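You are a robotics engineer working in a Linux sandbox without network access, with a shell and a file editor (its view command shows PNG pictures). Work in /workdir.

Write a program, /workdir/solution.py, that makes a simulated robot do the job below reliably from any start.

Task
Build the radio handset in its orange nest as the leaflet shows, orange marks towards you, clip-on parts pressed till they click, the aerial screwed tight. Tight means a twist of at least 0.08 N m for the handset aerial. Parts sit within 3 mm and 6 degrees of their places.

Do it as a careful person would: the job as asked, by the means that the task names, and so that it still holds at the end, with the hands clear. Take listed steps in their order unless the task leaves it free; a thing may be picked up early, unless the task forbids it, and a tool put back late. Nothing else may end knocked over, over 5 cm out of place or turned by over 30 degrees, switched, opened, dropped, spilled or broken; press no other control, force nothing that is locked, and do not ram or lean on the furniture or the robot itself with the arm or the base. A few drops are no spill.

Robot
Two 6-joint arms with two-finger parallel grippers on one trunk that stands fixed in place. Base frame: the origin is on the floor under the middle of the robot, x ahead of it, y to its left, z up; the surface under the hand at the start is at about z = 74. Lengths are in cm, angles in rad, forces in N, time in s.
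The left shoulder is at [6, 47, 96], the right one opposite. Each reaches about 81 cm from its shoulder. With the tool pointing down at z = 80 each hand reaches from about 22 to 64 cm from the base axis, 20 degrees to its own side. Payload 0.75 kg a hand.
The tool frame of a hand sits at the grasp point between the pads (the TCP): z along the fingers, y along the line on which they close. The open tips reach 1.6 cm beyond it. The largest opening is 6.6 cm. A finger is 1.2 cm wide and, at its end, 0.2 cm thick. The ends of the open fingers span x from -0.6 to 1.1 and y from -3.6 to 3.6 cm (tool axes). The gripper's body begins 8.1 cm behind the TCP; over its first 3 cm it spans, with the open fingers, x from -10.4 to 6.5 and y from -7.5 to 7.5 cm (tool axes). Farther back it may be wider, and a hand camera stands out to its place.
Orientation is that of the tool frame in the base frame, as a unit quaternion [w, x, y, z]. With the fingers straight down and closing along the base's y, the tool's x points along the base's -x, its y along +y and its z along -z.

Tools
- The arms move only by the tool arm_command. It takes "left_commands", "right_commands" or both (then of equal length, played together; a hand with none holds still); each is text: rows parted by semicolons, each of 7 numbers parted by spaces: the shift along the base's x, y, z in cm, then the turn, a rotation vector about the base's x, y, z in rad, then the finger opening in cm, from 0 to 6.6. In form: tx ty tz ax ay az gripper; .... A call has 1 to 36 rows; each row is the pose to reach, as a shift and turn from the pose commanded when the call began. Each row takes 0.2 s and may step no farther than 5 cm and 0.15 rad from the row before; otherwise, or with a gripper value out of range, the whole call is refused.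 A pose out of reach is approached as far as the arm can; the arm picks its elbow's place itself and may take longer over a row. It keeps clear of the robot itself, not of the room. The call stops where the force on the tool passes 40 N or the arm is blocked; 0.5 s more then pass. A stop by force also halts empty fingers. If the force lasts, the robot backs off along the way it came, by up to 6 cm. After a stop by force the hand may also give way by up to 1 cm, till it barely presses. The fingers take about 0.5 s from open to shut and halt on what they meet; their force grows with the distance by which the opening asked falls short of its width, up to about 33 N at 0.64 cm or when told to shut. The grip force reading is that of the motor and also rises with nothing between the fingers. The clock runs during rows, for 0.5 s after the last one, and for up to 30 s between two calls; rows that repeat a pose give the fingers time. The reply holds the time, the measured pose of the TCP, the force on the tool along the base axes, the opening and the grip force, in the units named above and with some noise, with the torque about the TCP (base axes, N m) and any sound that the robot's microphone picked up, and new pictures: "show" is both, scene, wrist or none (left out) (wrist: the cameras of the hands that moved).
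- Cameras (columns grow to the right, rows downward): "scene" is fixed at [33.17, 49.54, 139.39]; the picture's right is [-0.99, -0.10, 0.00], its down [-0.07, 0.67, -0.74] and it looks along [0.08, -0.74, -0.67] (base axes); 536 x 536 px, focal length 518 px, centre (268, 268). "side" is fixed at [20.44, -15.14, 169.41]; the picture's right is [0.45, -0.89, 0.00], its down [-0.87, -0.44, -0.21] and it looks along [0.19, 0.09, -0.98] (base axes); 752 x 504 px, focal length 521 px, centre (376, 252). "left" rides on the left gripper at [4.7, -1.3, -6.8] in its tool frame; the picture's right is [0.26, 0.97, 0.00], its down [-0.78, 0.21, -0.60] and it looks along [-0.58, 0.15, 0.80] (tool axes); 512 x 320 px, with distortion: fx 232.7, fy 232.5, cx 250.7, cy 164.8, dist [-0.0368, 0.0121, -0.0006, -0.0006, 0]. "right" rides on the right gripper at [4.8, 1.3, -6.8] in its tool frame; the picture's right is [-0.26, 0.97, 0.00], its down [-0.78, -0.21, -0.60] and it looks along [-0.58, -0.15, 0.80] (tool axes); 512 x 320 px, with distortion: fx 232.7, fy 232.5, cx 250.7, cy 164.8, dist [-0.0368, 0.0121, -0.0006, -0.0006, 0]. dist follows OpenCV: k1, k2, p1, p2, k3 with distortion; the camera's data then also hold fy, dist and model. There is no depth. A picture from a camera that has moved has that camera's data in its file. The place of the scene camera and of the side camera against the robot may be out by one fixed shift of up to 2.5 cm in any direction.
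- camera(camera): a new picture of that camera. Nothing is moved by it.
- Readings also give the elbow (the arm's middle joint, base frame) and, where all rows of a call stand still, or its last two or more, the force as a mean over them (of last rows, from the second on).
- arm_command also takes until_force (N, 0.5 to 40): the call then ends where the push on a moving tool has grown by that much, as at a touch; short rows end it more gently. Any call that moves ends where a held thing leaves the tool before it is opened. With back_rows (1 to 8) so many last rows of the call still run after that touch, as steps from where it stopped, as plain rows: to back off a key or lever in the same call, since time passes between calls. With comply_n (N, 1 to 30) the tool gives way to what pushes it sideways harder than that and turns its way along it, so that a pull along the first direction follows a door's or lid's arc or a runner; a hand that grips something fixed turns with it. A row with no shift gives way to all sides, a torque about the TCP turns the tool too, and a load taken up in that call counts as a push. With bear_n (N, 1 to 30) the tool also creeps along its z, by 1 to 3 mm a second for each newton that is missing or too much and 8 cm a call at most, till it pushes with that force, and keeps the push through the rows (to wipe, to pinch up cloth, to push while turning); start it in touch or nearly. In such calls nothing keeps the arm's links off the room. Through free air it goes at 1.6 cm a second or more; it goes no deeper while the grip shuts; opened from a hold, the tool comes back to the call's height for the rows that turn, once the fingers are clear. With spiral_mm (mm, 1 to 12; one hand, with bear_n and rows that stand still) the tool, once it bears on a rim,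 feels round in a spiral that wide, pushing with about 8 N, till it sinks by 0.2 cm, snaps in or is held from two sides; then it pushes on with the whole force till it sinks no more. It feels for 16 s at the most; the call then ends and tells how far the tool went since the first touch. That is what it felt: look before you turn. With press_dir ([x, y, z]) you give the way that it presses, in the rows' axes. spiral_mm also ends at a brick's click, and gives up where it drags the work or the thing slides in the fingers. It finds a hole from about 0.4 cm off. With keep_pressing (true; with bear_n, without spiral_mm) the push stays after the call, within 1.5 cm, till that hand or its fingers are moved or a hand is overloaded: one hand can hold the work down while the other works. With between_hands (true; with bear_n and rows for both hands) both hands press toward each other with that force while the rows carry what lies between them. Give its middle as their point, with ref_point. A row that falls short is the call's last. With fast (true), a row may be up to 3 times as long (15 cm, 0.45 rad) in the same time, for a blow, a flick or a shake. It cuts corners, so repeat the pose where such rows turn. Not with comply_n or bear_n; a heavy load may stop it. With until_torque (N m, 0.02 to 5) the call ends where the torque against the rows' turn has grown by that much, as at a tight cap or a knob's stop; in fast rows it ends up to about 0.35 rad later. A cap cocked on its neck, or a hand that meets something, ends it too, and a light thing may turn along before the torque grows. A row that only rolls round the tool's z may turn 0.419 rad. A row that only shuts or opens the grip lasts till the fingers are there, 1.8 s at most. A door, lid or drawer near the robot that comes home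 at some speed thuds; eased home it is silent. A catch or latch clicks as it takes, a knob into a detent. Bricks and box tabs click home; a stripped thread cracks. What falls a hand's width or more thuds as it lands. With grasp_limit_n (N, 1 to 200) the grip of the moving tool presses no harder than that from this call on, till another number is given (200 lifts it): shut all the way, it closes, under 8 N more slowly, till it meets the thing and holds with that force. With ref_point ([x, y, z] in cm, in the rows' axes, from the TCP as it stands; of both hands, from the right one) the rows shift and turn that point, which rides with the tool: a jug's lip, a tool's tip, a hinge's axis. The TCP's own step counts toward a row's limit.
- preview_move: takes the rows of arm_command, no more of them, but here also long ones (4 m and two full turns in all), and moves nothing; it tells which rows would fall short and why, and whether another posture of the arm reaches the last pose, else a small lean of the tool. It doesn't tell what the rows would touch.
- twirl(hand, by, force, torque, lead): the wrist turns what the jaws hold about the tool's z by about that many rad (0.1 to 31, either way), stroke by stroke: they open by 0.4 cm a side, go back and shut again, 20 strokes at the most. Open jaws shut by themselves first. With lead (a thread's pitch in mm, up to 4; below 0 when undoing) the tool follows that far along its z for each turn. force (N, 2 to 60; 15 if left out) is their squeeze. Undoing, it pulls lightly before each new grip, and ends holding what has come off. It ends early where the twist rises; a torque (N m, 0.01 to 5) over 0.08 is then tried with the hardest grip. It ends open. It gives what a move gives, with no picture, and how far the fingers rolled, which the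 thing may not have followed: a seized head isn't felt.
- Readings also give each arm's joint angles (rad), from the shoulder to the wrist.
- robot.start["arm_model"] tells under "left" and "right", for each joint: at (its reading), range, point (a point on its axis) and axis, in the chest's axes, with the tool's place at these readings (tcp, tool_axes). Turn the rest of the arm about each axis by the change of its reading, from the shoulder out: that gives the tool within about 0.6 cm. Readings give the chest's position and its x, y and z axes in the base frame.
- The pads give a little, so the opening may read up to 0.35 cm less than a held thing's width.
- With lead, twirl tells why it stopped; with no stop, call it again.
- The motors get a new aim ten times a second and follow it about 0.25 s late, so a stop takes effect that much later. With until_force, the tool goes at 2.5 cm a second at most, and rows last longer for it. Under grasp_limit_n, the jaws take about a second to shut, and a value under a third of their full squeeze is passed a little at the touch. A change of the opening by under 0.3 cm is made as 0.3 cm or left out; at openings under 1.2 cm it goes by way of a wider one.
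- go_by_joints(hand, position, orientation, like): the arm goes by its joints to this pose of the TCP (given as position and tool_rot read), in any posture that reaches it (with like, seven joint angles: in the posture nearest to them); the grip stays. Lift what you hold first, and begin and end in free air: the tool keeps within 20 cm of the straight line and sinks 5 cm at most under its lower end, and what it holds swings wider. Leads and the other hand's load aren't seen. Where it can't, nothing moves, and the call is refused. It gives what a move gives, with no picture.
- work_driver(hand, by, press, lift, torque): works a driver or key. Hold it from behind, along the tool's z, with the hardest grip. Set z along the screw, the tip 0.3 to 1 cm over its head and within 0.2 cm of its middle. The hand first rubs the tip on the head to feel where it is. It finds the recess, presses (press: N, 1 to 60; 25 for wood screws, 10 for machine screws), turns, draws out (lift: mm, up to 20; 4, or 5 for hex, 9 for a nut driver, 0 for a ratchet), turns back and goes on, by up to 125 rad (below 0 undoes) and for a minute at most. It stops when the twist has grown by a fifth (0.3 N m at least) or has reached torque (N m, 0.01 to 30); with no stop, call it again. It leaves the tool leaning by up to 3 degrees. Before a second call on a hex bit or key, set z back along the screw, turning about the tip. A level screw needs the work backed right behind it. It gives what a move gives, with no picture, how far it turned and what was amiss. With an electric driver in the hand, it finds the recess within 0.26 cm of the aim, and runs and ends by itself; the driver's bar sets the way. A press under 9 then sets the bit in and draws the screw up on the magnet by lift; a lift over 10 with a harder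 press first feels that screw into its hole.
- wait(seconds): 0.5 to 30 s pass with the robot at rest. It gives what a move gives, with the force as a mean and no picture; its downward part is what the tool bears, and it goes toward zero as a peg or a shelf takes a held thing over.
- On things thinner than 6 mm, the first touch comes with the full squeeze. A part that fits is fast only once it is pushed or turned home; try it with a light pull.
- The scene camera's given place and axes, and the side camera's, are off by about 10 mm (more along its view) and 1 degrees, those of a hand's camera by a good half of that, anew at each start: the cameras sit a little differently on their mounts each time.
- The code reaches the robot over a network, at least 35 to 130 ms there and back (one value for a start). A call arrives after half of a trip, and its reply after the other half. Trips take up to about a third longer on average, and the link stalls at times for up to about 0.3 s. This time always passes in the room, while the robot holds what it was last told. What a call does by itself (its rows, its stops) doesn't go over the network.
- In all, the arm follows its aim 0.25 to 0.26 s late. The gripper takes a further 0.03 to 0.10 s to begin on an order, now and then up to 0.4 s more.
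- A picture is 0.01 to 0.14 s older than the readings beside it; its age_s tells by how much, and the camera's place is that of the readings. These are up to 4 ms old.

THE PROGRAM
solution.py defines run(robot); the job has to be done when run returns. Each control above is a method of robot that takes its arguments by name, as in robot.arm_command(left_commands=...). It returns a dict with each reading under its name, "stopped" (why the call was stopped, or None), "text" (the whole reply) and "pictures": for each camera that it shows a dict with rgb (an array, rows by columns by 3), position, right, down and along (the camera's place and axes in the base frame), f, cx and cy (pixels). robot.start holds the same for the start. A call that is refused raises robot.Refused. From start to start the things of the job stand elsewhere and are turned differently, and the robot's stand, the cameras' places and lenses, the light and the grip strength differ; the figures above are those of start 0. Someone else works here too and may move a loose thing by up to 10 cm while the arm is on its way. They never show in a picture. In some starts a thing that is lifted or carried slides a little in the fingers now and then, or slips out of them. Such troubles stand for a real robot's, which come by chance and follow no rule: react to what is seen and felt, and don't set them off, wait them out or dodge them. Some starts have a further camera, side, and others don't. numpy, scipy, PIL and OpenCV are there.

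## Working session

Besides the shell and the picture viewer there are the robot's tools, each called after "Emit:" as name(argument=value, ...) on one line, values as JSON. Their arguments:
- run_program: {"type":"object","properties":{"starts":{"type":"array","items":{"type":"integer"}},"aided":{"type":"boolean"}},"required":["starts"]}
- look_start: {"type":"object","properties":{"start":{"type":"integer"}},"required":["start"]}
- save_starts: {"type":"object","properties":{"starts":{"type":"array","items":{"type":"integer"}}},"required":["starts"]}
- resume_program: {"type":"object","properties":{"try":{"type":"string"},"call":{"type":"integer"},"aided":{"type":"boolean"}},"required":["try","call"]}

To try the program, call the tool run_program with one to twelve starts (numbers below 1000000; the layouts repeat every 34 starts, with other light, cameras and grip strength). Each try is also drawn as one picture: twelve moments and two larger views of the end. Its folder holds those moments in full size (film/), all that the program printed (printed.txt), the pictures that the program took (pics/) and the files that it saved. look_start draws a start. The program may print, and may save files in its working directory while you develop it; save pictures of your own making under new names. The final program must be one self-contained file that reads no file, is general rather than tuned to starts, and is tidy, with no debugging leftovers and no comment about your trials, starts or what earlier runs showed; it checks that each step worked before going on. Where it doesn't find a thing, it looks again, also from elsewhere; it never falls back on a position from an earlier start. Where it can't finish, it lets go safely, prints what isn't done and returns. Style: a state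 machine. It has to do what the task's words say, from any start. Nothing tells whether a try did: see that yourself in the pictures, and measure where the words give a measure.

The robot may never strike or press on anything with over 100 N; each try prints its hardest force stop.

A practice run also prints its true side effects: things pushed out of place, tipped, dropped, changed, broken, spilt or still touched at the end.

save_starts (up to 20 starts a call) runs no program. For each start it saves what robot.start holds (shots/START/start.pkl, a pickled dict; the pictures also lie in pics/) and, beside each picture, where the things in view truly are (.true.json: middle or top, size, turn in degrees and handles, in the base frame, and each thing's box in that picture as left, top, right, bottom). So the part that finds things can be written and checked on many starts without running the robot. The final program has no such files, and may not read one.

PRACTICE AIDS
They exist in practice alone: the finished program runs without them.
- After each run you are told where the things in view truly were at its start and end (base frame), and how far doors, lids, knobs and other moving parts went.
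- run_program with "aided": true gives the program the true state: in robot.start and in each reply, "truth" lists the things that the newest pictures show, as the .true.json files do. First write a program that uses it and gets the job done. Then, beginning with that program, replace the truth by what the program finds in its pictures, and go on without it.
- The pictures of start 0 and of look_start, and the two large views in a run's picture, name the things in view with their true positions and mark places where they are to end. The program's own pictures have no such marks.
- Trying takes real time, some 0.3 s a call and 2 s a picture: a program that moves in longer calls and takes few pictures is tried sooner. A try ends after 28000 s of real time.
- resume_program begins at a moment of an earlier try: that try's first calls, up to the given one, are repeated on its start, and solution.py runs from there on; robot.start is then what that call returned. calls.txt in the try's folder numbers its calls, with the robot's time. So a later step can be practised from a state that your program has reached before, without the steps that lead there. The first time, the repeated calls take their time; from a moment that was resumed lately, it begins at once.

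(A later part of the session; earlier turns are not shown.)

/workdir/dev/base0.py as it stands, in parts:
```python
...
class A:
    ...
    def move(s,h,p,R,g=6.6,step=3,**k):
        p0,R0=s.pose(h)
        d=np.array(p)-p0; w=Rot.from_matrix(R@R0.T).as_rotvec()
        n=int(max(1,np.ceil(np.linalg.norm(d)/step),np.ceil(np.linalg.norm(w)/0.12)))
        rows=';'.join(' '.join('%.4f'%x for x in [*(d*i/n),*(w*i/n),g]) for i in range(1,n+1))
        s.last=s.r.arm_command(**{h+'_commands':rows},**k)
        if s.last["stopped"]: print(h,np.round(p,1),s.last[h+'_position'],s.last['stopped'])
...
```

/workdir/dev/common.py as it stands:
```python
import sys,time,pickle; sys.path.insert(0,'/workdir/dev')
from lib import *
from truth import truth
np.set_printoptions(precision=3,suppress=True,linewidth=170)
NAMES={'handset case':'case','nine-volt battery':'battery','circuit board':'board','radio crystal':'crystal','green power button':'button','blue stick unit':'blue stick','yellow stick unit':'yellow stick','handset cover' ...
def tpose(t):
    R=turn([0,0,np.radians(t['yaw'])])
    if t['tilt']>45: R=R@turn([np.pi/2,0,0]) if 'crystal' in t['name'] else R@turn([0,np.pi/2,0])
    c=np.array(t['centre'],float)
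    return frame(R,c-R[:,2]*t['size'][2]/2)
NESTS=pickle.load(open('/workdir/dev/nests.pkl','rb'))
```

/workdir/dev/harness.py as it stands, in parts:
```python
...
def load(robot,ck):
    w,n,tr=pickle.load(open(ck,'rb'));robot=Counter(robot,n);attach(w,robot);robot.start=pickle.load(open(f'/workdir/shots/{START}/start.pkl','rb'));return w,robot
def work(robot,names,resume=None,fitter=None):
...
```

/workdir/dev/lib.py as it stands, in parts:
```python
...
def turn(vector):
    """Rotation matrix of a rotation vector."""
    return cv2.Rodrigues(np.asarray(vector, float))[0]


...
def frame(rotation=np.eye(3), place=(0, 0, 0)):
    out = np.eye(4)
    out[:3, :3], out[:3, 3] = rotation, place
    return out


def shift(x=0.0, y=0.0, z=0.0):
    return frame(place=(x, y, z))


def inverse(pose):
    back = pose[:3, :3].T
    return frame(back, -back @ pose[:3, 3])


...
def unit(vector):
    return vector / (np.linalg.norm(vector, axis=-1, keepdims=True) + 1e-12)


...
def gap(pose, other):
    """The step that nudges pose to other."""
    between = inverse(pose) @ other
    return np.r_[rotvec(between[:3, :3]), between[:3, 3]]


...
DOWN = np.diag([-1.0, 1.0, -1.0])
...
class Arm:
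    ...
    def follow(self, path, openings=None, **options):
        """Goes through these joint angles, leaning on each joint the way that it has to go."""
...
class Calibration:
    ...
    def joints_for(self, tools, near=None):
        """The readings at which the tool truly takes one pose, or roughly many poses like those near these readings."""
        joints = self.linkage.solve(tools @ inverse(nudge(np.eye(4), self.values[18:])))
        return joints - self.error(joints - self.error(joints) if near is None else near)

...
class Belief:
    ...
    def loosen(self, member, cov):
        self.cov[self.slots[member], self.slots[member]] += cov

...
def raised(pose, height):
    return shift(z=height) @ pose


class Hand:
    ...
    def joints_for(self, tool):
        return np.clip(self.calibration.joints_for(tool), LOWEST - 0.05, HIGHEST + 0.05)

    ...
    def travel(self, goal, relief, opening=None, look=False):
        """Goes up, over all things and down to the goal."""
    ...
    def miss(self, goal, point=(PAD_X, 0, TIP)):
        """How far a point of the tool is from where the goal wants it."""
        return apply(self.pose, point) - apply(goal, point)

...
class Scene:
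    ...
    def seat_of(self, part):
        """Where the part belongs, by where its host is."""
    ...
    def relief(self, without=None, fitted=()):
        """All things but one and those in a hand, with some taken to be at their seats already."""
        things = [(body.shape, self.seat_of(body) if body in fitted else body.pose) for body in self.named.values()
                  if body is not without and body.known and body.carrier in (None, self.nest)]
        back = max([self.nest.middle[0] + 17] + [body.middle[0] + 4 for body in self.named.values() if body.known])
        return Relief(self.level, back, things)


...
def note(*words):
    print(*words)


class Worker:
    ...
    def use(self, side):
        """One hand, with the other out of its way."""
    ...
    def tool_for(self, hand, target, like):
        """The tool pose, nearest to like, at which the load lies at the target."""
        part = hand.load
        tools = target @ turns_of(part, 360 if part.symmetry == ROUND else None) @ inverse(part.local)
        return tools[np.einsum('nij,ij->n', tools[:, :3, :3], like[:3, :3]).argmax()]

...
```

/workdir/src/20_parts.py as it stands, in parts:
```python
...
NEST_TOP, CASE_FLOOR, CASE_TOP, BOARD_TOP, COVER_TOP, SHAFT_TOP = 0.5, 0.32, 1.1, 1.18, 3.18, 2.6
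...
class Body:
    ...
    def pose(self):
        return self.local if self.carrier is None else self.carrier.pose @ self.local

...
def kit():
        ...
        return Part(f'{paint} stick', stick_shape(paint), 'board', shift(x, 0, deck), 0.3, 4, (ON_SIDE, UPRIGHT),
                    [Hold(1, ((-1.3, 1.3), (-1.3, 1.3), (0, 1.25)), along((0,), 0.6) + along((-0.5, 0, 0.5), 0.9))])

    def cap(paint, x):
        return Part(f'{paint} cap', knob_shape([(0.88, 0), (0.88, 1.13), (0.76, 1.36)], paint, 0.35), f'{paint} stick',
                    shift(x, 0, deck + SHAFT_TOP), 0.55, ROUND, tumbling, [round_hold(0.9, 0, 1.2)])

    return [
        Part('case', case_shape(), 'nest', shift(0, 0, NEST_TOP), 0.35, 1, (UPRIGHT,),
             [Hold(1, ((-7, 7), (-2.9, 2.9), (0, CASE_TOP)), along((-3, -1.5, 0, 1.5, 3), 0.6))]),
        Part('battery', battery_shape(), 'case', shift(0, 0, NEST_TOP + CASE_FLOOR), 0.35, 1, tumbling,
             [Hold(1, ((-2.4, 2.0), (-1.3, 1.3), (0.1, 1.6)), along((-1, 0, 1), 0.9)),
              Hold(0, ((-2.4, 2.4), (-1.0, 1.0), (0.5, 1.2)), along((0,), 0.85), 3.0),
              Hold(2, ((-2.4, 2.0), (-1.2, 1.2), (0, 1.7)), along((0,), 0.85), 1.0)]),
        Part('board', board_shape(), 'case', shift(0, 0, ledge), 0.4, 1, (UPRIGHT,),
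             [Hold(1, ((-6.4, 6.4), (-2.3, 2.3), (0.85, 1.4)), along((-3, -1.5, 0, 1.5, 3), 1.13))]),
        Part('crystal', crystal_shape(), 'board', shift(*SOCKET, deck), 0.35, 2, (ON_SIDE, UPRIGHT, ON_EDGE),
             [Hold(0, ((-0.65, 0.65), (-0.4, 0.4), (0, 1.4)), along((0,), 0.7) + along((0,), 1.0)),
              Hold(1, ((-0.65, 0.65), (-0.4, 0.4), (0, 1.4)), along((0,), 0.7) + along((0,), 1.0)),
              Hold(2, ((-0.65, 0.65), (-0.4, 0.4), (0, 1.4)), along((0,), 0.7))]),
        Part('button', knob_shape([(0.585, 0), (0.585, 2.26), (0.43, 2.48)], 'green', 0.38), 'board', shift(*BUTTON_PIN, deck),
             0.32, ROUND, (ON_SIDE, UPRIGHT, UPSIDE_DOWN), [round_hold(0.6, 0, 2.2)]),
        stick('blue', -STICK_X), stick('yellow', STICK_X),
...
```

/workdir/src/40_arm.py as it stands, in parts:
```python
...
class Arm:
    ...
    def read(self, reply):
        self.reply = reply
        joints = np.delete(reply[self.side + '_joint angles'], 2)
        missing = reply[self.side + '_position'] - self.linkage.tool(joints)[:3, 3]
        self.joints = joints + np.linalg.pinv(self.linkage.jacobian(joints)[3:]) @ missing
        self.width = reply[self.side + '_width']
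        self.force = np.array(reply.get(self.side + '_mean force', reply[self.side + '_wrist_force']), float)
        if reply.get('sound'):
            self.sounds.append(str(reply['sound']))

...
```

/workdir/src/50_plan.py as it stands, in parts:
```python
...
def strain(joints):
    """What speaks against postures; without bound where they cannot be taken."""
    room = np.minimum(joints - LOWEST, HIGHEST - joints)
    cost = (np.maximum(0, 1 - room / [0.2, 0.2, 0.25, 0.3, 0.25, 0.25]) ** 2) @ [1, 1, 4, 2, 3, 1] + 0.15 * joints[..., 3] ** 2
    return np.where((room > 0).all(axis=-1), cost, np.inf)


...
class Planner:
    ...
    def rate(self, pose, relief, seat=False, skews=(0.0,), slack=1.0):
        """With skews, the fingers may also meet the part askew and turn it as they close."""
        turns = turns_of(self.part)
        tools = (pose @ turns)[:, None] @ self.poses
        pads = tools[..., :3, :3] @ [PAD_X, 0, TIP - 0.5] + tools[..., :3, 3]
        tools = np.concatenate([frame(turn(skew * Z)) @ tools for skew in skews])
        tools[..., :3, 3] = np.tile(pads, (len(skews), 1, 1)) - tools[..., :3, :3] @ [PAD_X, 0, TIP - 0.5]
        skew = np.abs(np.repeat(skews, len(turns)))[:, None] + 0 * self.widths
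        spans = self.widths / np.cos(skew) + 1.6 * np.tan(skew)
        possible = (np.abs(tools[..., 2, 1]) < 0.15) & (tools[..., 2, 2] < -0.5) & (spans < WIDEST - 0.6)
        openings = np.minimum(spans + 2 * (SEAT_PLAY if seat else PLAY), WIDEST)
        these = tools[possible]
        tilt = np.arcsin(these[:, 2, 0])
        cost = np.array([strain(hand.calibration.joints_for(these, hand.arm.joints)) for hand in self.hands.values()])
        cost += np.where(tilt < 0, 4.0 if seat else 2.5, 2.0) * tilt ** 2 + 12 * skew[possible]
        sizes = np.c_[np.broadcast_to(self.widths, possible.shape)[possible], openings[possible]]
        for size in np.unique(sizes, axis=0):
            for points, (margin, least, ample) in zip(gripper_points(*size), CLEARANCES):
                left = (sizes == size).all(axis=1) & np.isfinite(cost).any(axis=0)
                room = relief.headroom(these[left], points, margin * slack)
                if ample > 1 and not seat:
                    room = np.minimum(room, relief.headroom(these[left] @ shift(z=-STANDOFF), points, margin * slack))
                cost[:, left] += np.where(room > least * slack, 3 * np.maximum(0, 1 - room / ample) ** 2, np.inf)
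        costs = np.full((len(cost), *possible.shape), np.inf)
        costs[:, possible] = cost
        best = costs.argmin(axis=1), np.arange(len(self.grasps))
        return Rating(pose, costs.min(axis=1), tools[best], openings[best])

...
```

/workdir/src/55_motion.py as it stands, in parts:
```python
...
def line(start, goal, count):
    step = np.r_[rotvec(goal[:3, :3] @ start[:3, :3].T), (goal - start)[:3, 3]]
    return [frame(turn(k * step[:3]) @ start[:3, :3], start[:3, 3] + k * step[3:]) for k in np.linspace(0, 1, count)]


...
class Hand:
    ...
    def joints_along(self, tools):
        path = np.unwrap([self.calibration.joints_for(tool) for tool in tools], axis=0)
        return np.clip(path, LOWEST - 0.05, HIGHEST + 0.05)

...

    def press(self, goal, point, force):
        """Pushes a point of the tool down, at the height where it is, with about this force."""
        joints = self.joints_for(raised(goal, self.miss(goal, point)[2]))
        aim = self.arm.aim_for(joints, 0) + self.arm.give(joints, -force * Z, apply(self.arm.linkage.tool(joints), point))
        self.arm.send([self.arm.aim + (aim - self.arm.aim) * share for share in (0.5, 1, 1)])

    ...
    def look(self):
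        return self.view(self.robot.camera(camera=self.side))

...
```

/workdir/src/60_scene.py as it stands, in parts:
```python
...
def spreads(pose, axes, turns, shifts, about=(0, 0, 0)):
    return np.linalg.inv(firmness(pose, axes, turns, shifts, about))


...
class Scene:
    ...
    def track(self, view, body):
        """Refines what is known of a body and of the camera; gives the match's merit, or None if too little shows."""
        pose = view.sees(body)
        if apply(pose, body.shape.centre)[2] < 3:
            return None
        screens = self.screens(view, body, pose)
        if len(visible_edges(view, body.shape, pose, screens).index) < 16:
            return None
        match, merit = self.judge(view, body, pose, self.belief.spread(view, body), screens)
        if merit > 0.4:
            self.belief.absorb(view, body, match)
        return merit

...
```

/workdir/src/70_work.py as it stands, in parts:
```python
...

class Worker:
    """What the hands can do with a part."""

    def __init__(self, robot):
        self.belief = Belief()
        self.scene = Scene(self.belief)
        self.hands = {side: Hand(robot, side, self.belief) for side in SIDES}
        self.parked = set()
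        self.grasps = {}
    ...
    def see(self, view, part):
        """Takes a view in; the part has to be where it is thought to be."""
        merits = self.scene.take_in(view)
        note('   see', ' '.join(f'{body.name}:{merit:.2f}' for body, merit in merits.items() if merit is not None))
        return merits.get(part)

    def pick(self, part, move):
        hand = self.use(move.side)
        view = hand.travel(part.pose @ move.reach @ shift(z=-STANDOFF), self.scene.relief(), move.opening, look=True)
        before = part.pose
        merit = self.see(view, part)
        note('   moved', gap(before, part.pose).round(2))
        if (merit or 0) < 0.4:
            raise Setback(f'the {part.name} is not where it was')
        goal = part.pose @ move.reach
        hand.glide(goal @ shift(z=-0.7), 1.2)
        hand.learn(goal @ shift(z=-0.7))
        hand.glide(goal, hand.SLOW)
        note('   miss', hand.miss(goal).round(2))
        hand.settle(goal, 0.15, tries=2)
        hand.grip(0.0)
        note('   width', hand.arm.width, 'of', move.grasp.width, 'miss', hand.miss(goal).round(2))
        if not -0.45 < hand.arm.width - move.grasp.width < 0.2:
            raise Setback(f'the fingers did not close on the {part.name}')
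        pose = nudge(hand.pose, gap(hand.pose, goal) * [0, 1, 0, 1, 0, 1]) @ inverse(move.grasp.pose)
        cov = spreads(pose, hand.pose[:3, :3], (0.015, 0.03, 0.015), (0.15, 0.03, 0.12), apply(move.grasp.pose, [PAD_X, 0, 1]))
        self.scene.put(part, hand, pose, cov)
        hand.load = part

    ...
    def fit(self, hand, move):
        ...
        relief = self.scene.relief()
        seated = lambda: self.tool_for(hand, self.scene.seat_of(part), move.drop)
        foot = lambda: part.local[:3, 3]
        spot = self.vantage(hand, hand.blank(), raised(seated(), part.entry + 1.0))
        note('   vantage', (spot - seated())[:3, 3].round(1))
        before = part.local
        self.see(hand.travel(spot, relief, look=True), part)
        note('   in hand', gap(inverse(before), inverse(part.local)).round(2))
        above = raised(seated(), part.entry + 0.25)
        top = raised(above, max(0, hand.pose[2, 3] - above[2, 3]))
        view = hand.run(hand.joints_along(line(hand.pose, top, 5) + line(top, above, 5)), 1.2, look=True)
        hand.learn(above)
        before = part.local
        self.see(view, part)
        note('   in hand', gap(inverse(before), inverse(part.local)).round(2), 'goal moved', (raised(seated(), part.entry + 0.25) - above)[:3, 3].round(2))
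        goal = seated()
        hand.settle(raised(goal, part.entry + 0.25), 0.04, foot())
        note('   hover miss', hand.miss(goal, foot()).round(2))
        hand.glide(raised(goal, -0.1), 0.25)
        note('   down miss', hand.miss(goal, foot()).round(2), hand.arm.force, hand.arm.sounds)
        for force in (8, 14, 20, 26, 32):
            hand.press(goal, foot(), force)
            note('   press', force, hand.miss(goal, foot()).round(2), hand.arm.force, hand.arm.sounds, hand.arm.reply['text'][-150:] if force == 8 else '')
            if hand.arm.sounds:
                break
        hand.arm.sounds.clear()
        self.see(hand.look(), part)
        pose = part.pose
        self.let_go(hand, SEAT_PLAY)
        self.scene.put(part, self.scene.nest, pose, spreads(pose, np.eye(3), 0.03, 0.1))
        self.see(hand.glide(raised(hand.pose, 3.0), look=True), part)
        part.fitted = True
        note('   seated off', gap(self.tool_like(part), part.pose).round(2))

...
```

Emit:
resume_program(try="017_start21", call=58, aided=true)

```text
start 21: the program ran to its end; ended at 210 s after 62 calls; force stops 0; side effects: handset board is still touched; picture: runs/020_start21/film.png
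truly, at the start (base frame, cm): handset case middle [28.1, -2.7, 74.8], turned 28.0 degrees; nine-volt battery middle [47.3, -23.2, 74.8], turned 122.0 degrees; circuit board middle [46.3, 24.1, 74.8], turned 34.0 degrees; radio crystal middle [48.6, 0.2, 74.4], turned 150.0 degrees; green power button middle [36.4, 18.4, 74.6], turned -3.0 degrees; blue stick unit middle [50.3, -14.1, 75.3], turned -8.0 degrees; yellow stick unit middle [37.5, -31.6, 75.3], turned -149.0 degrees; handset cover middle [48.2, 11.7, 76.0], turned -177.0 degrees; handset aerial middle [54.0, -22.7, 78.5], turned -89.0 degrees; red lamp lens middle [36.1, -20.0, 74.7], turned 121.0 degrees; blue thumb cap middle [62.5, -24.5, 74.7], turned 137.0 degrees; yellow thumb cap middle [29.6, -20.1, 74.7], turned 112.0 degrees; handset leaflet middle [69.1, -0.1, 87.3], turned -90.0 degrees; new white gear middle [35.2, 35.5, 75.1], turned -90.0 degrees
truly, at the end (base frame, cm): handset case middle [41.7, -3.0, 75.4], turned -90.0 degrees; nine-volt battery middle [41.7, -3.1, 75.8], turned -90.0 degrees; circuit board middle [41.4, -2.9, 77.8], turned -90.0 degrees; radio crystal middle [48.6, 0.2, 74.4], turned 150.0 degrees; green power button middle [36.4, 18.4, 74.6], turned -3.0 degrees; blue stick unit middle [50.3, -14.1, 75.3], turned -8.0 degrees; yellow stick unit middle [37.5, -31.6, 75.3], turned -149.0 degrees; handset cover middle [48.2, 11.7, 76.0], turned -177.0 degrees; handset aerial middle [54.0, -22.7, 78.5], turned -89.0 degrees; red lamp lens middle [36.1, -20.0, 74.7], turned 121.0 degrees; blue thumb cap middle [62.5, -24.5, 74.7], turned 137.0 degrees; yellow thumb cap middle [29.6, -20.1, 74.7], turned 112.0 degrees; handset leaflet middle [69.1, -0.1, 87.3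], turned -90.0 degrees; green cell middle [38.5, -66.2, 76.1], turned -50.0 degrees; green cell middle [44.7, -66.2, 76.1], turned 30.0 degrees; new white gear middle [35.2, 35.5, 75.1], turned -90.0 degrees
```

```bash
cd /workdir; d=$(ls -d runs/020*); cut -c1-200 $d/notes.txt | grep -v '\[v0' | sed 's/aim \[ *0. *0. *0. *0. */aim [/' ; grep -v '^#\|^t:\|joints allow' $d/replies.txt | sort | uniq -c
```

```text
same1 aim [0. 0.] q [-0.   0.2  0.4  0.1 -0.7  0. ] tip [-0.  -0.  -0.2] 158.4
same1 aim [0. 0.] q [-0.4  0.5  0.8  2.  -0.4  0. ] tip [-0.2   0.1  -0.49] 159.2
same1 aim [0. 0.] q [-0.   0.5  1.1  1.5 -0.2  0. ] tip [-0.4   0.1  -0.59] 160.0
same1 aim [0. 0.] q [ 0.   0.7  1.4  1.5 -0.1  0. ] tip [-0.5   0.2  -0.79] 160.8
same1 aim [0. 0.] q [0.  0.8 1.6 1.5 0.1 0. ] tip [-0.6   0.3  -0.99] 161.6
same1 aim [0. 0.] q [-0.1  0.6  2.8  1.5 -0.5 -1. ] tip [-0.61  0.5  -1.18] 162.4
same1 aim [0. 0.] q [-0.   0.8  2.9  1.5 -0.6 -1. ] tip [-0.7   0.5  -1.38] 163.2
same1 aim [0. 0.] q [ 0.   1.   3.2  1.5 -0.4 -1. ] tip [-0.81  0.59 -1.58] 164.0
same4 aim [0. 0.] q [ 0.1  2.3  2.9  1.5 -0.8 -1. ] tip [-0.9   0.59 -2.28] 165.4
same4 aim [0. 0.] q [ 0.3  2.2  4.1  1.6 -1.5 -1. ] tip [-1.1   0.69 -2.57] 166.8
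same4 aim [0. 0.] q [ 0.3  2.4  4.4  1.6 -1.3 -1. ] tip [-1.21  0.79 -2.77] 168.3
same4 aim [0. 0.] q [ 0.5  2.7  4.8  1.6 -1.1 -1. ] tip [-1.41  0.89 -3.06] 169.7
same4 aim [0. 0.] q [ 0.3  2.8  5.9  1.5 -2.  -1. ] tip [-1.41  1.09 -3.46] 171.1
wait  aim [0. 0.] q [ 0.4  3.   6.   1.6 -2.1 -1. ] tip [-1.51  1.09 -3.66] 172.2
wait  aim [0. 0.] q [ 0.3  3.3  6.2  1.5 -2.  -1. ] tip [-1.51  1.19 -3.86] 173.3
wait  aim [0. 0.] q [ 0.4  3.4  6.3  1.6 -2.  -1. ] tip [-1.61  1.19 -3.96] 174.4
ramp  aim [2. 0.] q [ 0.7  3.4  6.8  1.7 -1.5 -1. ] tip [-1.91  1.29 -4.15] 175.2
ramp  aim [4. 0.] q [ 0.7  3.6  6.6  1.7 -2.8 -1. ] tip [-1.71  1.09 -4.16] 176.0
ramp  aim [6. 0.] q [ 0.8  3.9  6.7  1.7 -2.8 -1. ] tip [-1.81  1.09 -4.35] 176.8
ramp  aim [8. 0.] q [ 0.6  4.4  6.5  6.7  4.7 -5. ] tip [-3.41  1.67 -4.72] 177.6
ramp  aim [10.  0.] q [ 0.7  4.4  6.6  6.7  4.9 -5. ] tip [-3.51  1.67 -4.72] 178.4
ramp  aim [12.  0.] q [ 0.7  4.5  6.6  6.7  4.8 -7. ] tip [-3.51  1.67 -4.82] 179.2
ramp  aim [14.  0.] q [ 1.   4.7  6.7  4.7  4.8 -5. ] tip [-3.41  1.87 -5.02] 180.0
ramp  aim [16.  0.] q [ 1.   4.9  7.   4.7  5.  -5. ] tip [-3.51  1.97 -5.22] 180.8
ramp  aim [14.  0.] q [ 1.2  4.2  8.6  4.8  5.  -5. ] tip [-3.81  2.17 -5.31] 181.6
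ramp  aim [12.  0.] q [ 1.3  4.5  8.7  4.8  4.9 -5. ] tip [-3.91  2.17 -5.51] 182.5
ramp  aim [10.  0.] q [ 1.3  4.7  8.7  4.8  6.9 -5. ] tip [-4.22  2.47 -5.7 ] 183.3
ramp  aim [8. 0.] q [ 1.4  4.8  8.9  4.8  4.  -5. ] tip [-3.91  2.07 -5.71] 184.1
ramp  aim [6. 0.] q [ 1.4  4.8  9.2  4.8  4.3 -5. ] tip [-4.01  2.17 -5.81] 184.9
ramp  aim [4. 0.] q [ 1.5  4.9  9.   4.9  4.  -5. ] tip [-4.01  2.07 -5.81] 185.7
ramp  aim [2. 0.] q [ 1.4  6.5  5.4  4.9  8.6 -5. ] tip [-4.11  2.17 -5.81] 186.5
ramp  aim [0. 0.] q [ 1.5  7.   6.4  3.9 -6.7 -5. ] tip [-2.2   0.39 -5.95] 187.3
ramp  aim [-2.  0.] q [ 1.3  7.1  6.3  4.9 -2.8 -5. ] tip [-2.7   0.88 -6.04] 188.1
ramp  aim [-4.  0.] q [ 1.5  7.3  6.1  4.9 -2.1 -5. ] tip [-2.9   0.88 -6.13] 188.9
ramp  aim [-6.  0.] q [ 1.4  7.2  6.4  4.9  0.2 -5. ] tip [-3.2   1.28 -6.23] 189.7
ramp  aim [-8.  0.] q [ 1.4  7.8  1.8  4.6  2.3 -5. ] tip [-2.7   0.67 -5.24] 190.5
gbj   aim [0. 0.] q [ 1.5  7.7  2.1  4.6 -1.4 -5. ] tip [-2.29  0.18 -5.15] 191.3
gbj   aim [0. 0.] q [ 1.4  7.8  2.3  4.6 -1.3 -5. ] tip [-2.29  0.28 -5.25] 192.2
gbj   aim [0. 0.] q [ 1.5  7.9  2.4  4.6 -1.2 -5. ] tip [-2.39  0.28 -5.35] 193.0
gbj   aim [0. 0.] q [ 1.7  8.2  2.4  4.6 -1.3 -5. ] tip [-2.49  0.28 -5.55] 194.0
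gbj   aim [2. 0.] q [ 1.5  8.1  2.9  4.7 -3.6 -5. ] tip [-2.19  0.08 -5.55] 194.8
gbj   aim [4. 0.] q [ 1.9  8.7 10.7  4.7 -9.2 -5. ] tip [-3.1   0.98 -8.23] 195.5
gbj   aim [6. 0.] q [ 1.7  8.1 11.6  1.7  4.  -5. ] tip [-4.52  3.37 -8.68] 196.3
gbj   aim [8. 0.] q [ 2.   8.2 11.   4.7  2.4 -5. ] tip [-4.71  2.57 -8.39] 197.2
gbj   aim [10.  0.] q [ 1.9  8.3 11.6  4.8  4.  -5. ] tip [-5.02  2.97 -8.68] 197.9
gbj   aim [12.  0.] q [ 1.9  8.5 10.8  4.7  5.  -5. ] tip [-5.02  2.97 -8.58] 198.7
gbj   aim [14.  0.] q [ 1.9  8.5 10.6  4.7  8.8 -5. ] tip [-5.52  3.46 -8.67] 199.6
gbj   aim [16.  0.] q [ 2.   8.6 10.4  4.8  8.6 -5. ] tip [-5.52  3.36 -8.67] 200.4
gbj   aim [14.  0.] q [ 2.   8.4 10.4  4.8  8.7 -5. ] tip [-5.52  3.36 -8.57] 201.2
gbj   aim [12.  0.] q [ 2.1  9.   9.4  4.8  9.4 -5. ] tip [-5.52  3.26 -8.57] 202.0
gbj   aim [10.  0.] q [ 2.   9.   9.1  4.8  9.6 -5. ] tip [-5.42  3.26 -8.47] 202.8
gbj   aim [8. 0.] q [ 2.3  8.8  5.5  4.8 14.  -5. ] tip [-5.51  2.95 -7.38] 203.6
gbj   aim [6. 0.] q [ 2.2  8.9  5.4  3.8  6.9 -5. ] tip [-4.41  2.07 -7.2 ] 204.4
gbj   aim [4. 0.] q [ 2.3  9.   5.2  3.9  6.7 -5. ] tip [-4.4   1.97 -7.2 ] 205.2
gbj   aim [2. 0.] q [ 2.2  9.1  5.1  3.9  6.5 -5. ] tip [-4.3   1.97 -7.2 ] 206.0
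gbj   aim [0. 0.] q [ 2.2  8.9  5.1  3.9  6.6 -5. ] tip [-4.31  1.97 -7.1 ] 206.8
gbj   aim [-2.  0.] q [ 2.4  9.6  3.5  6.9  3.7 -5. ] tip [-4.19  0.87 -6.82] 207.6
gbj   aim [-4.  0.] q [ 2.7  9.2  3.7  4.9 -7.  -5. ] tip [-2.58 -0.52 -6.35] 208.4
gbj   aim [-6.  0.] q [ 2.7  9.4  3.6  4.9 -7.1 -5. ] tip [-2.58 -0.52 -6.45] 209.2
gbj   aim [-8.  0.] q [ 2.4  9.3  4.4  4.9 -6.2 -5. ] tip [-2.69 -0.12 -6.65] 210.0
```

```bash
cd /workdir
cat > solution.py <<'E'
import sys; sys.path.insert(0,'/workdir/dev')
from harness import *
def run(robot):
    R='/workdir/runs/017_start21/';w,robot=load(robot,R+'ck_board_held.pkl');move=pickle.load(open(R+'move_board.pkl','rb'))
    hand=w.hands[move.side];part=hand.load;sc=w.scene;a=hand.arm;foot=part.local[:3,3]
    G=raised(w.tool_for(hand,sc.seat_of(part),move.drop),2)
    hand.travel(G,sc.relief());q=hand.joints_for(G);a.bias*=0;out={}
    for name,h,least,n in (('plain.5',.5,0,3),('plain1',1,0,4),('forced.5',.5,.006,3),('forced1',1,.012,4),('forced.5s',.5,.006,6)):
        d=q-hand.joints_for(raised(G,h));s=np.where(d<0,-1,1);d=s*np.maximum(np.abs(d),least*np.array([.5,1,1,1,1,1]));E=[];M=[]
        for k in range(12):
            a.follow([q-d,q-d]+[q-d*(1-(j+1)/n)**1.5 for j in range(n)]);E.append(1e3*(a.joints-q));M.append(10*hand.miss(G,foot))
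        E=np.array(E);M=np.array(M);r=unit((G[:3,3]-a.linkage.shoulder)*[1,1,0]);M=M@np.c_[r,np.cross(Z,r),Z]
        note(name,(1e3*d).round(1),'\n  qerr',E.mean(0).round(1),E.std(0).round(1),'\n  rad,tan,z mm',M.mean(0).round(2),M.std(0).round(2),'\n  ',M[:,0].round(1),M[:,1].round(1))
E
```

```text
(no output)
```

Emit:
resume_program(try="017_start21", call=58, aided=true)

```text
start 21: the program crashed; ended at 163 s after 5 calls; force stops 0; side effects: none; picture: runs/021_start21/film.png
truly, at the start (base frame, cm): handset case middle [28.1, -2.7, 74.8], turned 28.0 degrees; nine-volt battery middle [47.3, -23.2, 74.8], turned 122.0 degrees; circuit board middle [46.3, 24.1, 74.8], turned 34.0 degrees; radio crystal middle [48.6, 0.2, 74.4], turned 150.0 degrees; green power button middle [36.4, 18.4, 74.6], turned -3.0 degrees; blue stick unit middle [50.3, -14.1, 75.3], turned -8.0 degrees; yellow stick unit middle [37.5, -31.6, 75.3], turned -149.0 degrees; handset cover middle [48.2, 11.7, 76.0], turned -177.0 degrees; handset aerial middle [54.0, -22.7, 78.5], turned -89.0 degrees; red lamp lens middle [36.1, -20.0, 74.7], turned 121.0 degrees; blue thumb cap middle [62.5, -24.5, 74.7], turned 137.0 degrees; yellow thumb cap middle [29.6, -20.1, 74.7], turned 112.0 degrees; handset leaflet middle [69.1, -0.1, 87.3], turned -90.0 degrees; new white gear middle [35.2, 35.5, 75.1], turned -90.0 degrees
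truly, at the end (base frame, cm): handset case middle [41.7, -3.0, 75.4], turned -90.0 degrees; nine-volt battery middle [41.7, -3.1, 75.8], turned -90.0 degrees; circuit board middle [41.6, -2.9, 77.0], turned -90.0 degrees; radio crystal middle [48.6, 0.2, 74.4], turned 150.0 degrees; green power button middle [36.4, 18.4, 74.6], turned -3.0 degrees; blue stick unit middle [50.3, -14.1, 75.3], turned -8.0 degrees; yellow stick unit middle [37.5, -31.6, 75.3], turned -149.0 degrees; handset cover middle [48.2, 11.7, 76.0], turned -177.0 degrees; handset aerial middle [54.0, -22.7, 78.5], turned -89.0 degrees; red lamp lens middle [36.1, -20.0, 74.7], turned 121.0 degrees; blue thumb cap middle [62.5, -24.5, 74.7], turned 137.0 degrees; yellow thumb cap middle [29.6, -20.1, 74.7], turned 112.0 degrees; handset leaflet middle [69.1, -0.1, 87.3], turned -90.0 degrees; green cell middle [38.5, -66.2, 76.1], turned -50.0 degrees; green cell middle [44.7, -66.2, 76.1], turned 30.0 degrees; new white gear middle [35.2, 35.5, 75.1], turned -90.0 degrees
Traceback (most recent call last):
  File "solution.py", line 11, in run
    a.follow([q-d,q-d]+[q-d*(1-(j+1)/n)**1.5 for j in range(n)]);E.append(1e3*(a.joints-q));M.append(10*hand.miss(G,foot))
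    ~~~~~~~~^^^^^^^^^^^^^^^^^^^^^^^^^^^^^^^^^^^^^^^^^^^^^^^^^^^^
  File "/workdir/dev/lib.py", line 850, in follow
    self.send(aims, openings, **options)
    ~~~~~~~~~^^^^^^^^^^^^^^^^^^^^^^^^^^^
  File "/workdir/dev/lib.py", line 841, in send
    raise Setback(f'the {self.side} arm was stopped: {self.reply["stopped"]}')
lib.Setback: the left arm was stopped: stopped in row 5 (left hand): the held thing left the tool; the commanded pose is now the measured one
```

```bash
cd /workdir; d=$(ls -d runs/021*); cut -c1-200 $d/notes.txt
```

```text
   STOP stopped in row 5 (left hand): the held thing left the tool; the commanded pose is now the measured one
```

```bash
cd /workdir
cat > solution.py <<'E'
import sys; sys.path.insert(0,'/workdir/dev')
from harness import *
def run(robot):
    R='/workdir/runs/017_start21/';w,robot=load(robot,R+'ck_survey.pkl');sc=w.scene
    hand=w.use('right');a=hand.arm;foot=np.array([.3,0,2.])
    for place,tilt in (((46,4,86),.3),((40,-10,84),0)):
      az=np.arctan2(place[1]+47,place[0]-6);G=frame(turn(az*Z)@turn(-tilt*Y)@DOWN@turn(.7*Z),place)
      hand.travel(G,sc.relief());q=hand.joints_for(G);a.bias*=0;note(q.round(2))
      for name,h,least,n in (('plain.5',.5,0,3),('plain1',1,0,4),('forced.5',.5,.006,3),('forced1',1,.012,4),('forced.5s',.5,.012,6)):
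        d=q-hand.joints_for(raised(G,h));s=np.where(d<0,-1,1);d=s*np.maximum(np.abs(d),least*np.array([.5,1,1,1,1,1]));E=[];M=[]
        for k in range(12):
            a.follow([q-d,q-d]+[q-d*(1-(j+1)/n)**1.5 for j in range(n)]);E.append(1e3*(a.joints-q));M.append(10*hand.miss(G,foot))
        E=np.array(E);M=np.array(M);r=unit((G[:3,3]-a.linkage.shoulder)*[1,1,0]);M=M@np.c_[r,np.cross(Z,r),Z]
        note(name,(1e3*d).round(1),'\n  qerr',E.mean(0).round(1),E.std(0).round(1),'\n  rad,tan,z mm',M.mean(0).round(2),M.std(0).round(2),'\n  ',M[:,0].round(1),M[:,1].round(1))
E
```

```text
(no output)
```

Emit:
resume_program(try="017_start21", call=12, aided=true)

```text
start 21: the program ran to its end; ended at 278 s after 122 calls; force stops 0; side effects: none; picture: runs/022_start21/film.png
truly, at the start (base frame, cm): handset case middle [28.1, -2.7, 74.8], turned 28.0 degrees; nine-volt battery middle [47.3, -23.2, 74.8], turned 122.0 degrees; circuit board middle [46.3, 24.1, 74.8], turned 34.0 degrees; radio crystal middle [48.6, 0.2, 74.4], turned 150.0 degrees; green power button middle [36.4, 18.4, 74.6], turned -3.0 degrees; blue stick unit middle [50.3, -14.1, 75.3], turned -8.0 degrees; yellow stick unit middle [37.5, -31.6, 75.3], turned -149.0 degrees; handset cover middle [48.2, 11.7, 76.0], turned -177.0 degrees; handset aerial middle [54.0, -22.7, 78.5], turned -89.0 degrees; red lamp lens middle [36.1, -20.0, 74.7], turned 121.0 degrees; blue thumb cap middle [62.5, -24.5, 74.7], turned 137.0 degrees; yellow thumb cap middle [29.6, -20.1, 74.7], turned 112.0 degrees; handset leaflet middle [69.1, -0.1, 87.3], turned -90.0 degrees; new white gear middle [35.2, 35.5, 75.1], turned -90.0 degrees
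truly, at the end (base frame, cm): handset case middle [28.1, -2.7, 74.8], turned 28.0 degrees; nine-volt battery middle [47.3, -23.2, 74.8], turned 122.0 degrees; circuit board middle [46.3, 24.1, 74.8], turned 34.0 degrees; radio crystal middle [48.6, 0.2, 74.4], turned 150.0 degrees; green power button middle [36.4, 18.4, 74.6], turned -3.0 degrees; blue stick unit middle [50.3, -14.1, 75.3], turned -8.0 degrees; yellow stick unit middle [37.5, -31.6, 75.3], turned -149.0 degrees; handset cover middle [48.2, 11.7, 76.0], turned -177.0 degrees; handset aerial middle [54.0, -22.7, 78.5], turned -89.0 degrees; red lamp lens middle [36.1, -20.0, 74.7], turned 121.0 degrees; blue thumb cap middle [62.5, -24.5, 74.7], turned 137.0 degrees; yellow thumb cap middle [29.6, -20.1, 74.7], turned 112.0 degrees; red thumb nut middle [42.2, 52.0, 80.3], turned -90.0 degrees; clear bridge middle [42.2, 52.0, 79.1], turned -90.0 degrees; new white gear middle [35.2, 35.5, 75.1], turned -90.0 degrees; green gear middle [42.2, 45.9, 76.2], turned -90.0 degrees
```

```bash
cd /workdir; d=$(ls -d runs/022*); cut -c1-200 $d/notes.txt
```

```text
[0.9  1.03 0.58 0.   1.25 0.69]
plain.5 [  0.    1.5  13.8   0.  -15.3  -0.1] 
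  qerr [ 0.  -0.5  9.  -0.1 -3.5  0. ] [0.4 3.4 7.3 2.  5.4 1.1] 
  rad,tan,z mm [-1.22 -0.02 -2.72] [0.59 0.49 1.23] 
   [-1.3 -2.2 -1.7 -0.3 -0.4 -0.7 -1.7 -1.7 -0.9 -1.9 -0.9 -0.9] [-0.7 -1.   0.3  0.9  0.1  0.3  0.3 -0.  -0.5  0.3 -0.3 -0. ]
plain1 [  0.    2.3  28.9   0.1 -31.2  -0.2] 
  qerr [ 0.   3.7  5.4 -0.8 -1.  -0.5] [0.3 4.  7.  1.1 6.3 2.9] 
  rad,tan,z mm [-1.47 -0.14 -4.33] [0.82 0.32 1.85] 
   [-1.2 -3.  -1.7 -2.6 -1.4 -0.1 -1.4 -0.5 -1.2 -1.1 -2.4 -0.9] [-0.5 -0.2 -0.1 -0.   0.4  0.4 -0.2  0.  -0.  -0.2 -0.6 -0.6]
forced.5 [  3.    6.   13.8   6.  -15.3  -6. ] 
  qerr [-0.3  4.4 -0.  -1.8  1.   1.5] [0.7 3.3 8.1 2.3 7.  2.2] 
  rad,tan,z mm [-0.73 -0.55 -2.91] [0.51 0.49 1.66] 
   [ 0.1 -0.5 -0.8 -0.2 -0.7 -0.9 -1.1 -0.5 -1.  -0.8 -2.  -0.3] [-0.3 -0.9  0.2 -0.2 -0.6 -1.1 -1.5  0.1 -0.7 -0.3 -1.  -0.2]
forced1 [  6.   12.   28.9  12.  -31.2 -12. ] 
  qerr [-0.6  2.8  2.5 -1.6 -0.3  1.7] [1.1 3.3 5.9 2.5 4.3 2.1] 
  rad,tan,z mm [-0.84 -0.7  -2.7 ] [0.57 0.61 1.13] 
   [-2.  -1.  -0.  -0.4 -0.9 -1.4 -0.4 -0.5 -0.3 -0.7 -1.8 -0.7] [-0.6 -0.9 -0.4 -1.2 -0.9 -1.6 -0.7 -0.7  0.4 -1.3  0.6 -1. ]
forced.5s [  6.   12.   13.8  12.  -15.3 -12. ] 
  qerr [-1.1  3.5  3.1 -0.9 -0.3  1.5] [0.8 3.7 7.5 2.3 6.6 1.8] 
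  rad,tan,z mm [-1.07 -0.92 -3.41] [0.69 0.3  1.74] 
   [-0.3 -2.3 -0.7 -1.7 -1.5 -0.6 -0.2 -0.9 -0.1 -1.9 -0.9 -1.6] [-1.3 -0.8 -0.8 -1.3 -1.2 -1.3 -0.3 -1.1 -0.5 -0.9 -0.7 -0.8]
[0.82 0.65 1.36 0.   1.16 0.69]
plain.5 [  0.    7.3   4.9   0.  -12.2  -0.1] 
  qerr [ 0.1  0.9  0.7 -0.  -0.1 -0.6] [0.5 1.5 2.2 1.1 2.7 1.8] 
  rad,tan,z mm [-0.35  0.06 -0.61] [0.46 0.3  0.56] 
   [-0.5 -1.8 -0.2 -0.2 -0.1 -0.1  0.   0.  -0.3 -0.4 -0.4 -0.1] [ 0.1  0.  -0.4  0.3 -0.3 -0.4  0.1  0.3  0.5  0.5  0.1  0. ]
plain1 [  0.   14.4  10.1   0.  -24.5  -0.1] 
  qerr [ 0.1  2.2 -3.   0.4  4.1 -0.2] [0.6 1.  2.3 0.7 2.9 1.7] 
  rad,tan,z mm [-0.17  0.12 -0.28] [0.23 0.28 0.4 ] 
   [ 0.2 -0.6 -0.1 -0.2 -0.3 -0.3  0.   0.2 -0.2  0.  -0.4 -0.4] [ 0.2  0.2 -0.3 -0.3 -0.   0.4  0.4  0.7  0.2  0.2  0.  -0.3]
forced.5 [  3.    7.3   6.    6.  -12.2  -6. ] 
  qerr [ 0.2  2.4 -1.9 -1.4  2.3  2.9] [1.2 0.9 2.2 1.4 2.8 1. ] 
  rad,tan,z mm [-0.18 -0.2  -0.67] [0.29 0.46 0.33] 
   [-0.3 -0.2  0.2 -0.3  0.1 -0.1  0.3 -0.6 -0.4 -0.3  0.1 -0.6] [-0.2 -0.9 -0.5  0.4  0.1  0.5 -0.4  0.4 -0.1 -0.4 -0.9 -0.2]
forced1 [  6.   14.4  12.   12.  -24.5 -12. ] 
  qerr [ 0.6  3.5 -3.6 -1.9  5.7  3.1] [0.8 2.3 3.3 2.2 4.2 2.5] 
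  rad,tan,z mm [-0.5  -0.09 -0.79] [0.59 0.27 0.8 ] 
   [-0.4 -0.3 -0.7 -2.1 -0.3 -1.   0.2 -0.4 -0.1  0.1 -0.4 -0.8] [ 0.1 -0.  -0.5  0.6 -0.3 -0.   0.2 -0.2 -0.2 -0.3 -0.2 -0. ]
forced.5s [  6.   12.   12.   12.  -12.2 -12. ] 
  qerr [-0.1  2.9 -2.1 -0.3  2.5  2.4] [0.8 2.  2.4 1.8 3.2 2.5] 
  rad,tan,z mm [-0.26 -0.1  -0.91] [0.46 0.34 0.71] 
   [-0.3  0.5  0.  -0.6 -0.1 -0.6 -0.   0.1 -1.3 -0.1 -0.8 -0. ] [-0.6 -0.1  0.1  0.1  0.1  0.  -0.6  0.1  0.6 -0.4 -0.  -0.4]
```

```bash
cd /workdir
python3 - <<'E'
def R(a,b):
    global s
    assert a in s,a
    s=s.replace(a,b)
s=open('src/40_arm.py').read()
R("reply.get('sound')","reply.get('heard')");R("reply['sound']","reply['heard']");open('src/40_arm.py','w').write(s)
s=open('src/50_plan.py').read()
R("        cost = np.array([strain(hand.calibration.joints_for(these, hand.arm.joints)) for hand in self.hands.values()])\n",
"""        joints = np.array([hand.calibration.joints_for(these, hand.arm.joints) for hand in self.hands.values()])
        cost = strain(joints) + (6 if seat else 2) * np.maximum(0, 1.15 - joints[..., 2]) ** 2
""");open('src/50_plan.py','w').write(s)
s=open('src/55_motion.py').read()
R("    def press(self","""    def land(self, goal, height):
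        \"\"\"Comes straight down on the goal from this height over it.\"\"\"
        above = raised(goal, height)
        lift = raised(self.pose, above[2, 3] - self.pose[2, 3])
        way = [lift] * 2 if lift[2, 3] > self.pose[2, 3] + 0.3 else []
        way += [above] * 2 + [raised(goal, height * share) for share in (0.6, 0.3, 0.1, 0)]
        self.arm.follow(self.joints_along(way))

    def press(self""");open('src/55_motion.py','w').write(s)
s=open('src/20_parts.py').read()
R("shift(0, 0, NEST_TOP + CASE_FLOOR), 0.35","shift(0, 0, NEST_TOP + CASE_FLOOR + 0.05), 0.3");R("'nest', shift(0, 0, NEST_TOP), 0.35","'nest', shift(0, 0, NEST_TOP), 0.3");R("shift(0, 0, ledge), 0.4,","shift(0, 0, ledge), 0.36,")
open('src/20_parts.py','w').write(s)
s=open('src/60_scene.py').read();R("if merit > 0.4:","if merit > (0.28 if body.name == 'crystal' else 0.4):");open('src/60_scene.py','w').write(s)
s=open('src/70_work.py').read()
R("if (merit or 0) < 0.4:","if (merit or 0) < (0.28 if part.name == 'crystal' else 0.4):")
a=s.index("        above = raised(seated(), part.entry + 0.25)");b=s.index("        hand.arm.sounds.clear()")
s=s[:a]+'''        above = raised(seated(), part.entry + 0.85)
        top = raised(above, max(0, hand.pose[2, 3] - above[2, 3]))
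        hand.run(hand.joints_along(line(hand.pose, top, 5) + line(top, above, 5)), 1.2)
        hand.arm.sounds.clear()
        seeker = Seeker()
        for attempt in range(10):
            goal = seated()
            hand.land(shift(*seeker.aim()) @ raised(goal, part.entry - 0.15), 1.0)
            first = hand.miss(goal, foot())
            seeker.landed(first[:2])
            hand.press(hand.pose, foot(), 11)
            miss = hand.miss(goal, foot())
            note('   peck', seeker.wanted.round(2), first.round(2), miss.round(2), hand.arm.force, hand.arm.sounds)
            if miss[2] < part.entry - 0.15 or hand.arm.sounds:
                break
            seeker.blocked(miss[:2])
            if attempt % 2:
                before = part.local
                self.belief.loosen(part, spreads(part.pose, hand.pose[:3, :3], (0.005, 0.03, 0.005), (0.03, 0.01, 0.03)))
                self.see(hand.look(), part)
                note('   in hand', gap(inverse(before), inverse(part.local)).round(2), hand.miss(seated(), foot()).round(2))
        for force in (16, 21, 26, 31):
            if hand.arm.sounds:
                break
            hand.press(goal, foot(), force)
            note('   press', force, hand.miss(goal, foot()).round(2), hand.arm.force, hand.arm.sounds)
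'''+s[b:]
R("class Worker:",'''class Seeker:
    """Where to set a part down next, given where it has been blocked and how the arm tends to miss."""

    SPAN = np.linspace(-0.3, 0.3, 41)
    PLACES = np.stack(np.meshgrid(SPAN, SPAN), -1)

    def __init__(self):
        far = (self.PLACES ** 2).sum(axis=-1)
        self.chances = np.exp(-far / (2 * 0.04 ** 2)) + 0.04 * np.exp(-far / (2 * 0.12 ** 2))
        self.drift, self.wanted = np.zeros(2), np.zeros(2)

    def aim(self):
        self.wanted = self.PLACES.reshape(-1, 2)[cv2.GaussianBlur(self.chances, (0, 0), 3).argmax()]
        return self.wanted - self.drift

    def landed(self, place):
        self.drift += 0.5 * np.clip(place - self.wanted, -0.2, 0.2)

    def blocked(self, place):
        self.chances *= 1 - 0.85 * np.exp(-(np.linalg.norm(self.PLACES - place, axis=-1) / 0.06) ** 4)


class Worker:''')
open('src/70_work.py','w').write(s)
E
./build.sh; cat > solution.py <<'E'
import sys; sys.path.insert(0,'/workdir/dev')
from harness import *
def run(robot):
    work(robot,['case','battery','board','crystal','button','blue stick','yellow stick','cover'])
E
```

```text
(no output)
```

Emit:
run_program(starts=[13,33], aided=true)

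```text
start 13: the program ran to its end; ended at 188 s after 68 calls; force stops 0; side effects: none; picture: runs/023_start13/film.png
truly, at the start (base frame, cm): handset case middle [27.0, 13.2, 74.8], turned -82.0 degrees; nine-volt battery middle [38.4, -31.9, 74.8], turned 44.0 degrees; circuit board middle [40.7, 15.8, 74.8], turned 177.0 degrees; radio crystal middle [49.8, -27.6, 74.4], turned 80.0 degrees; green power button middle [25.1, -1.0, 74.6], turned 159.0 degrees; blue stick unit middle [54.9, -18.0, 75.3], turned 4.0 degrees; yellow stick unit middle [32.8, -12.0, 75.3], turned 107.0 degrees; handset cover middle [34.1, -22.6, 76.0], turned -164.0 degrees; handset aerial middle [49.8, -22.9, 78.5], turned -53.0 degrees; red lamp lens middle [30.2, 0.4, 74.7], turned 38.0 degrees; blue thumb cap middle [23.8, -21.2, 74.7], turned 166.0 degrees; yellow thumb cap middle [31.3, -30.4, 74.7], turned -65.0 degrees; new white gear middle [35.2, 30.5, 75.1], turned -90.0 degrees; handset leaflet middle [72.6, -3.8, 87.3], turned -100.0 degrees; green gear middle [42.2, 40.9, 76.2], turned -90.0 degrees; orange gear middle [42.2, 44.2, 75.9], turned -90.0 degrees
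truly, at the end (base frame, cm): handset case middle [41.7, -8.0, 75.4], turned -90.0 degrees; nine-volt battery middle [41.6, -8.0, 75.8], turned -90.0 degrees; circuit board middle [41.7, -8.0, 76.6], turned -90.0 degrees; radio crystal middle [49.8, -27.6, 74.4], turned 80.0 degrees; green power button middle [25.1, -1.0, 74.6], turned 159.0 degrees; blue stick unit middle [54.9, -18.0, 75.3], turned 4.0 degrees; yellow stick unit middle [32.8, -12.0, 75.3], turned 107.0 degrees; handset cover middle [34.1, -22.6, 76.0], turned -164.0 degrees; handset aerial middle [49.8, -22.9, 78.5], turned -53.0 degrees; red lamp lens middle [30.2, 0.4, 74.7], turned 38.0 degrees; blue thumb cap middle [23.8, -21.2, 74.7], turned 166.0 degrees; yellow thumb cap middle [31.3, -30.4, 74.7], turned -65.0 degrees; red thumb nut middle [42.2, 47.0, 80.3], turned -90.0 degrees; clear bridge middle [42.2, 47.0, 79.1], turned -90.0 degrees; blue gear middle [42.2, 47.0, 76.8], turned -90.0 degrees; green gear middle [42.2, 40.9, 76.2], turned -90.0 degrees

start 33: the program ran to its end; ended at 502 s after 236 calls; force stops 0; side effects: none; picture: runs/023_start33/film.png
truly, at the start (base frame, cm): handset case middle [31.4, -9.6, 74.8], turned -80.0 degrees; nine-volt battery middle [35.2, -25.3, 74.8], turned -5.0 degrees; circuit board middle [55.3, 12.0, 74.8], turned 120.0 degrees; radio crystal middle [51.1, -25.0, 74.4], turned 136.0 degrees; green power button middle [33.7, 1.2, 74.6], turned 16.0 degrees; blue stick unit middle [28.0, 6.2, 75.3], turned -11.0 degrees; yellow stick unit middle [58.4, -26.6, 75.3], turned 117.0 degrees; handset cover middle [50.4, -11.9, 76.0], turned -96.0 degrees; handset aerial middle [57.8, -11.6, 78.5], turned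 -105.0 degrees; red lamp lens middle [31.2, 12.5, 74.7], turned -173.0 degrees; blue thumb cap middle [39.7, 6.6, 74.7], turned 90.0 degrees; yellow thumb cap middle [27.5, -20.9, 74.7], turned -58.0 degrees; new white gear middle [35.2, 30.5, 75.1], turned -90.0 degrees
truly, at the end (base frame, cm): handset case middle [43.3, -8.1, 77.5], turned -89.0 degrees; nine-volt battery middle [43.7, -8.1, 77.7], turned -89.0 degrees; circuit board middle [44.3, -8.0, 78.1], turned -89.0 degrees; radio crystal middle [49.5, -9.9, 74.6], turned -54.0 degrees; green power button middle [45.1, -9.1, 80.1], turned 106.0 degrees; blue stick unit middle [46.0, -3.8, 79.1], turned 91.0 degrees; yellow stick unit middle [46.3, -12.2, 79.1], turned -89.0 degrees; handset cover middle [37.1, -7.5, 76.1], turned -87.0 degrees; handset aerial middle [57.8, -11.6, 78.5], turned -105.0 degrees; red lamp lens middle [31.2, 12.5, 74.7], turned -173.0 degrees; blue thumb cap middle [39.7, 6.6, 74.7], turned 90.0 degrees; yellow thumb cap middle [27.5, -20.9, 74.7], turned -58.0 degrees; red thumb nut middle [42.2, 47.0, 80.3], turned -90.0 degrees; clear bridge middle [42.2, 47.0, 79.1], turned -90.0 degrees; blue gear middle [42.2, 47.0, 76.8], turned -90.0 degrees; green gear middle [42.2, 40.9, 76.2], turned -90.0 degrees
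```

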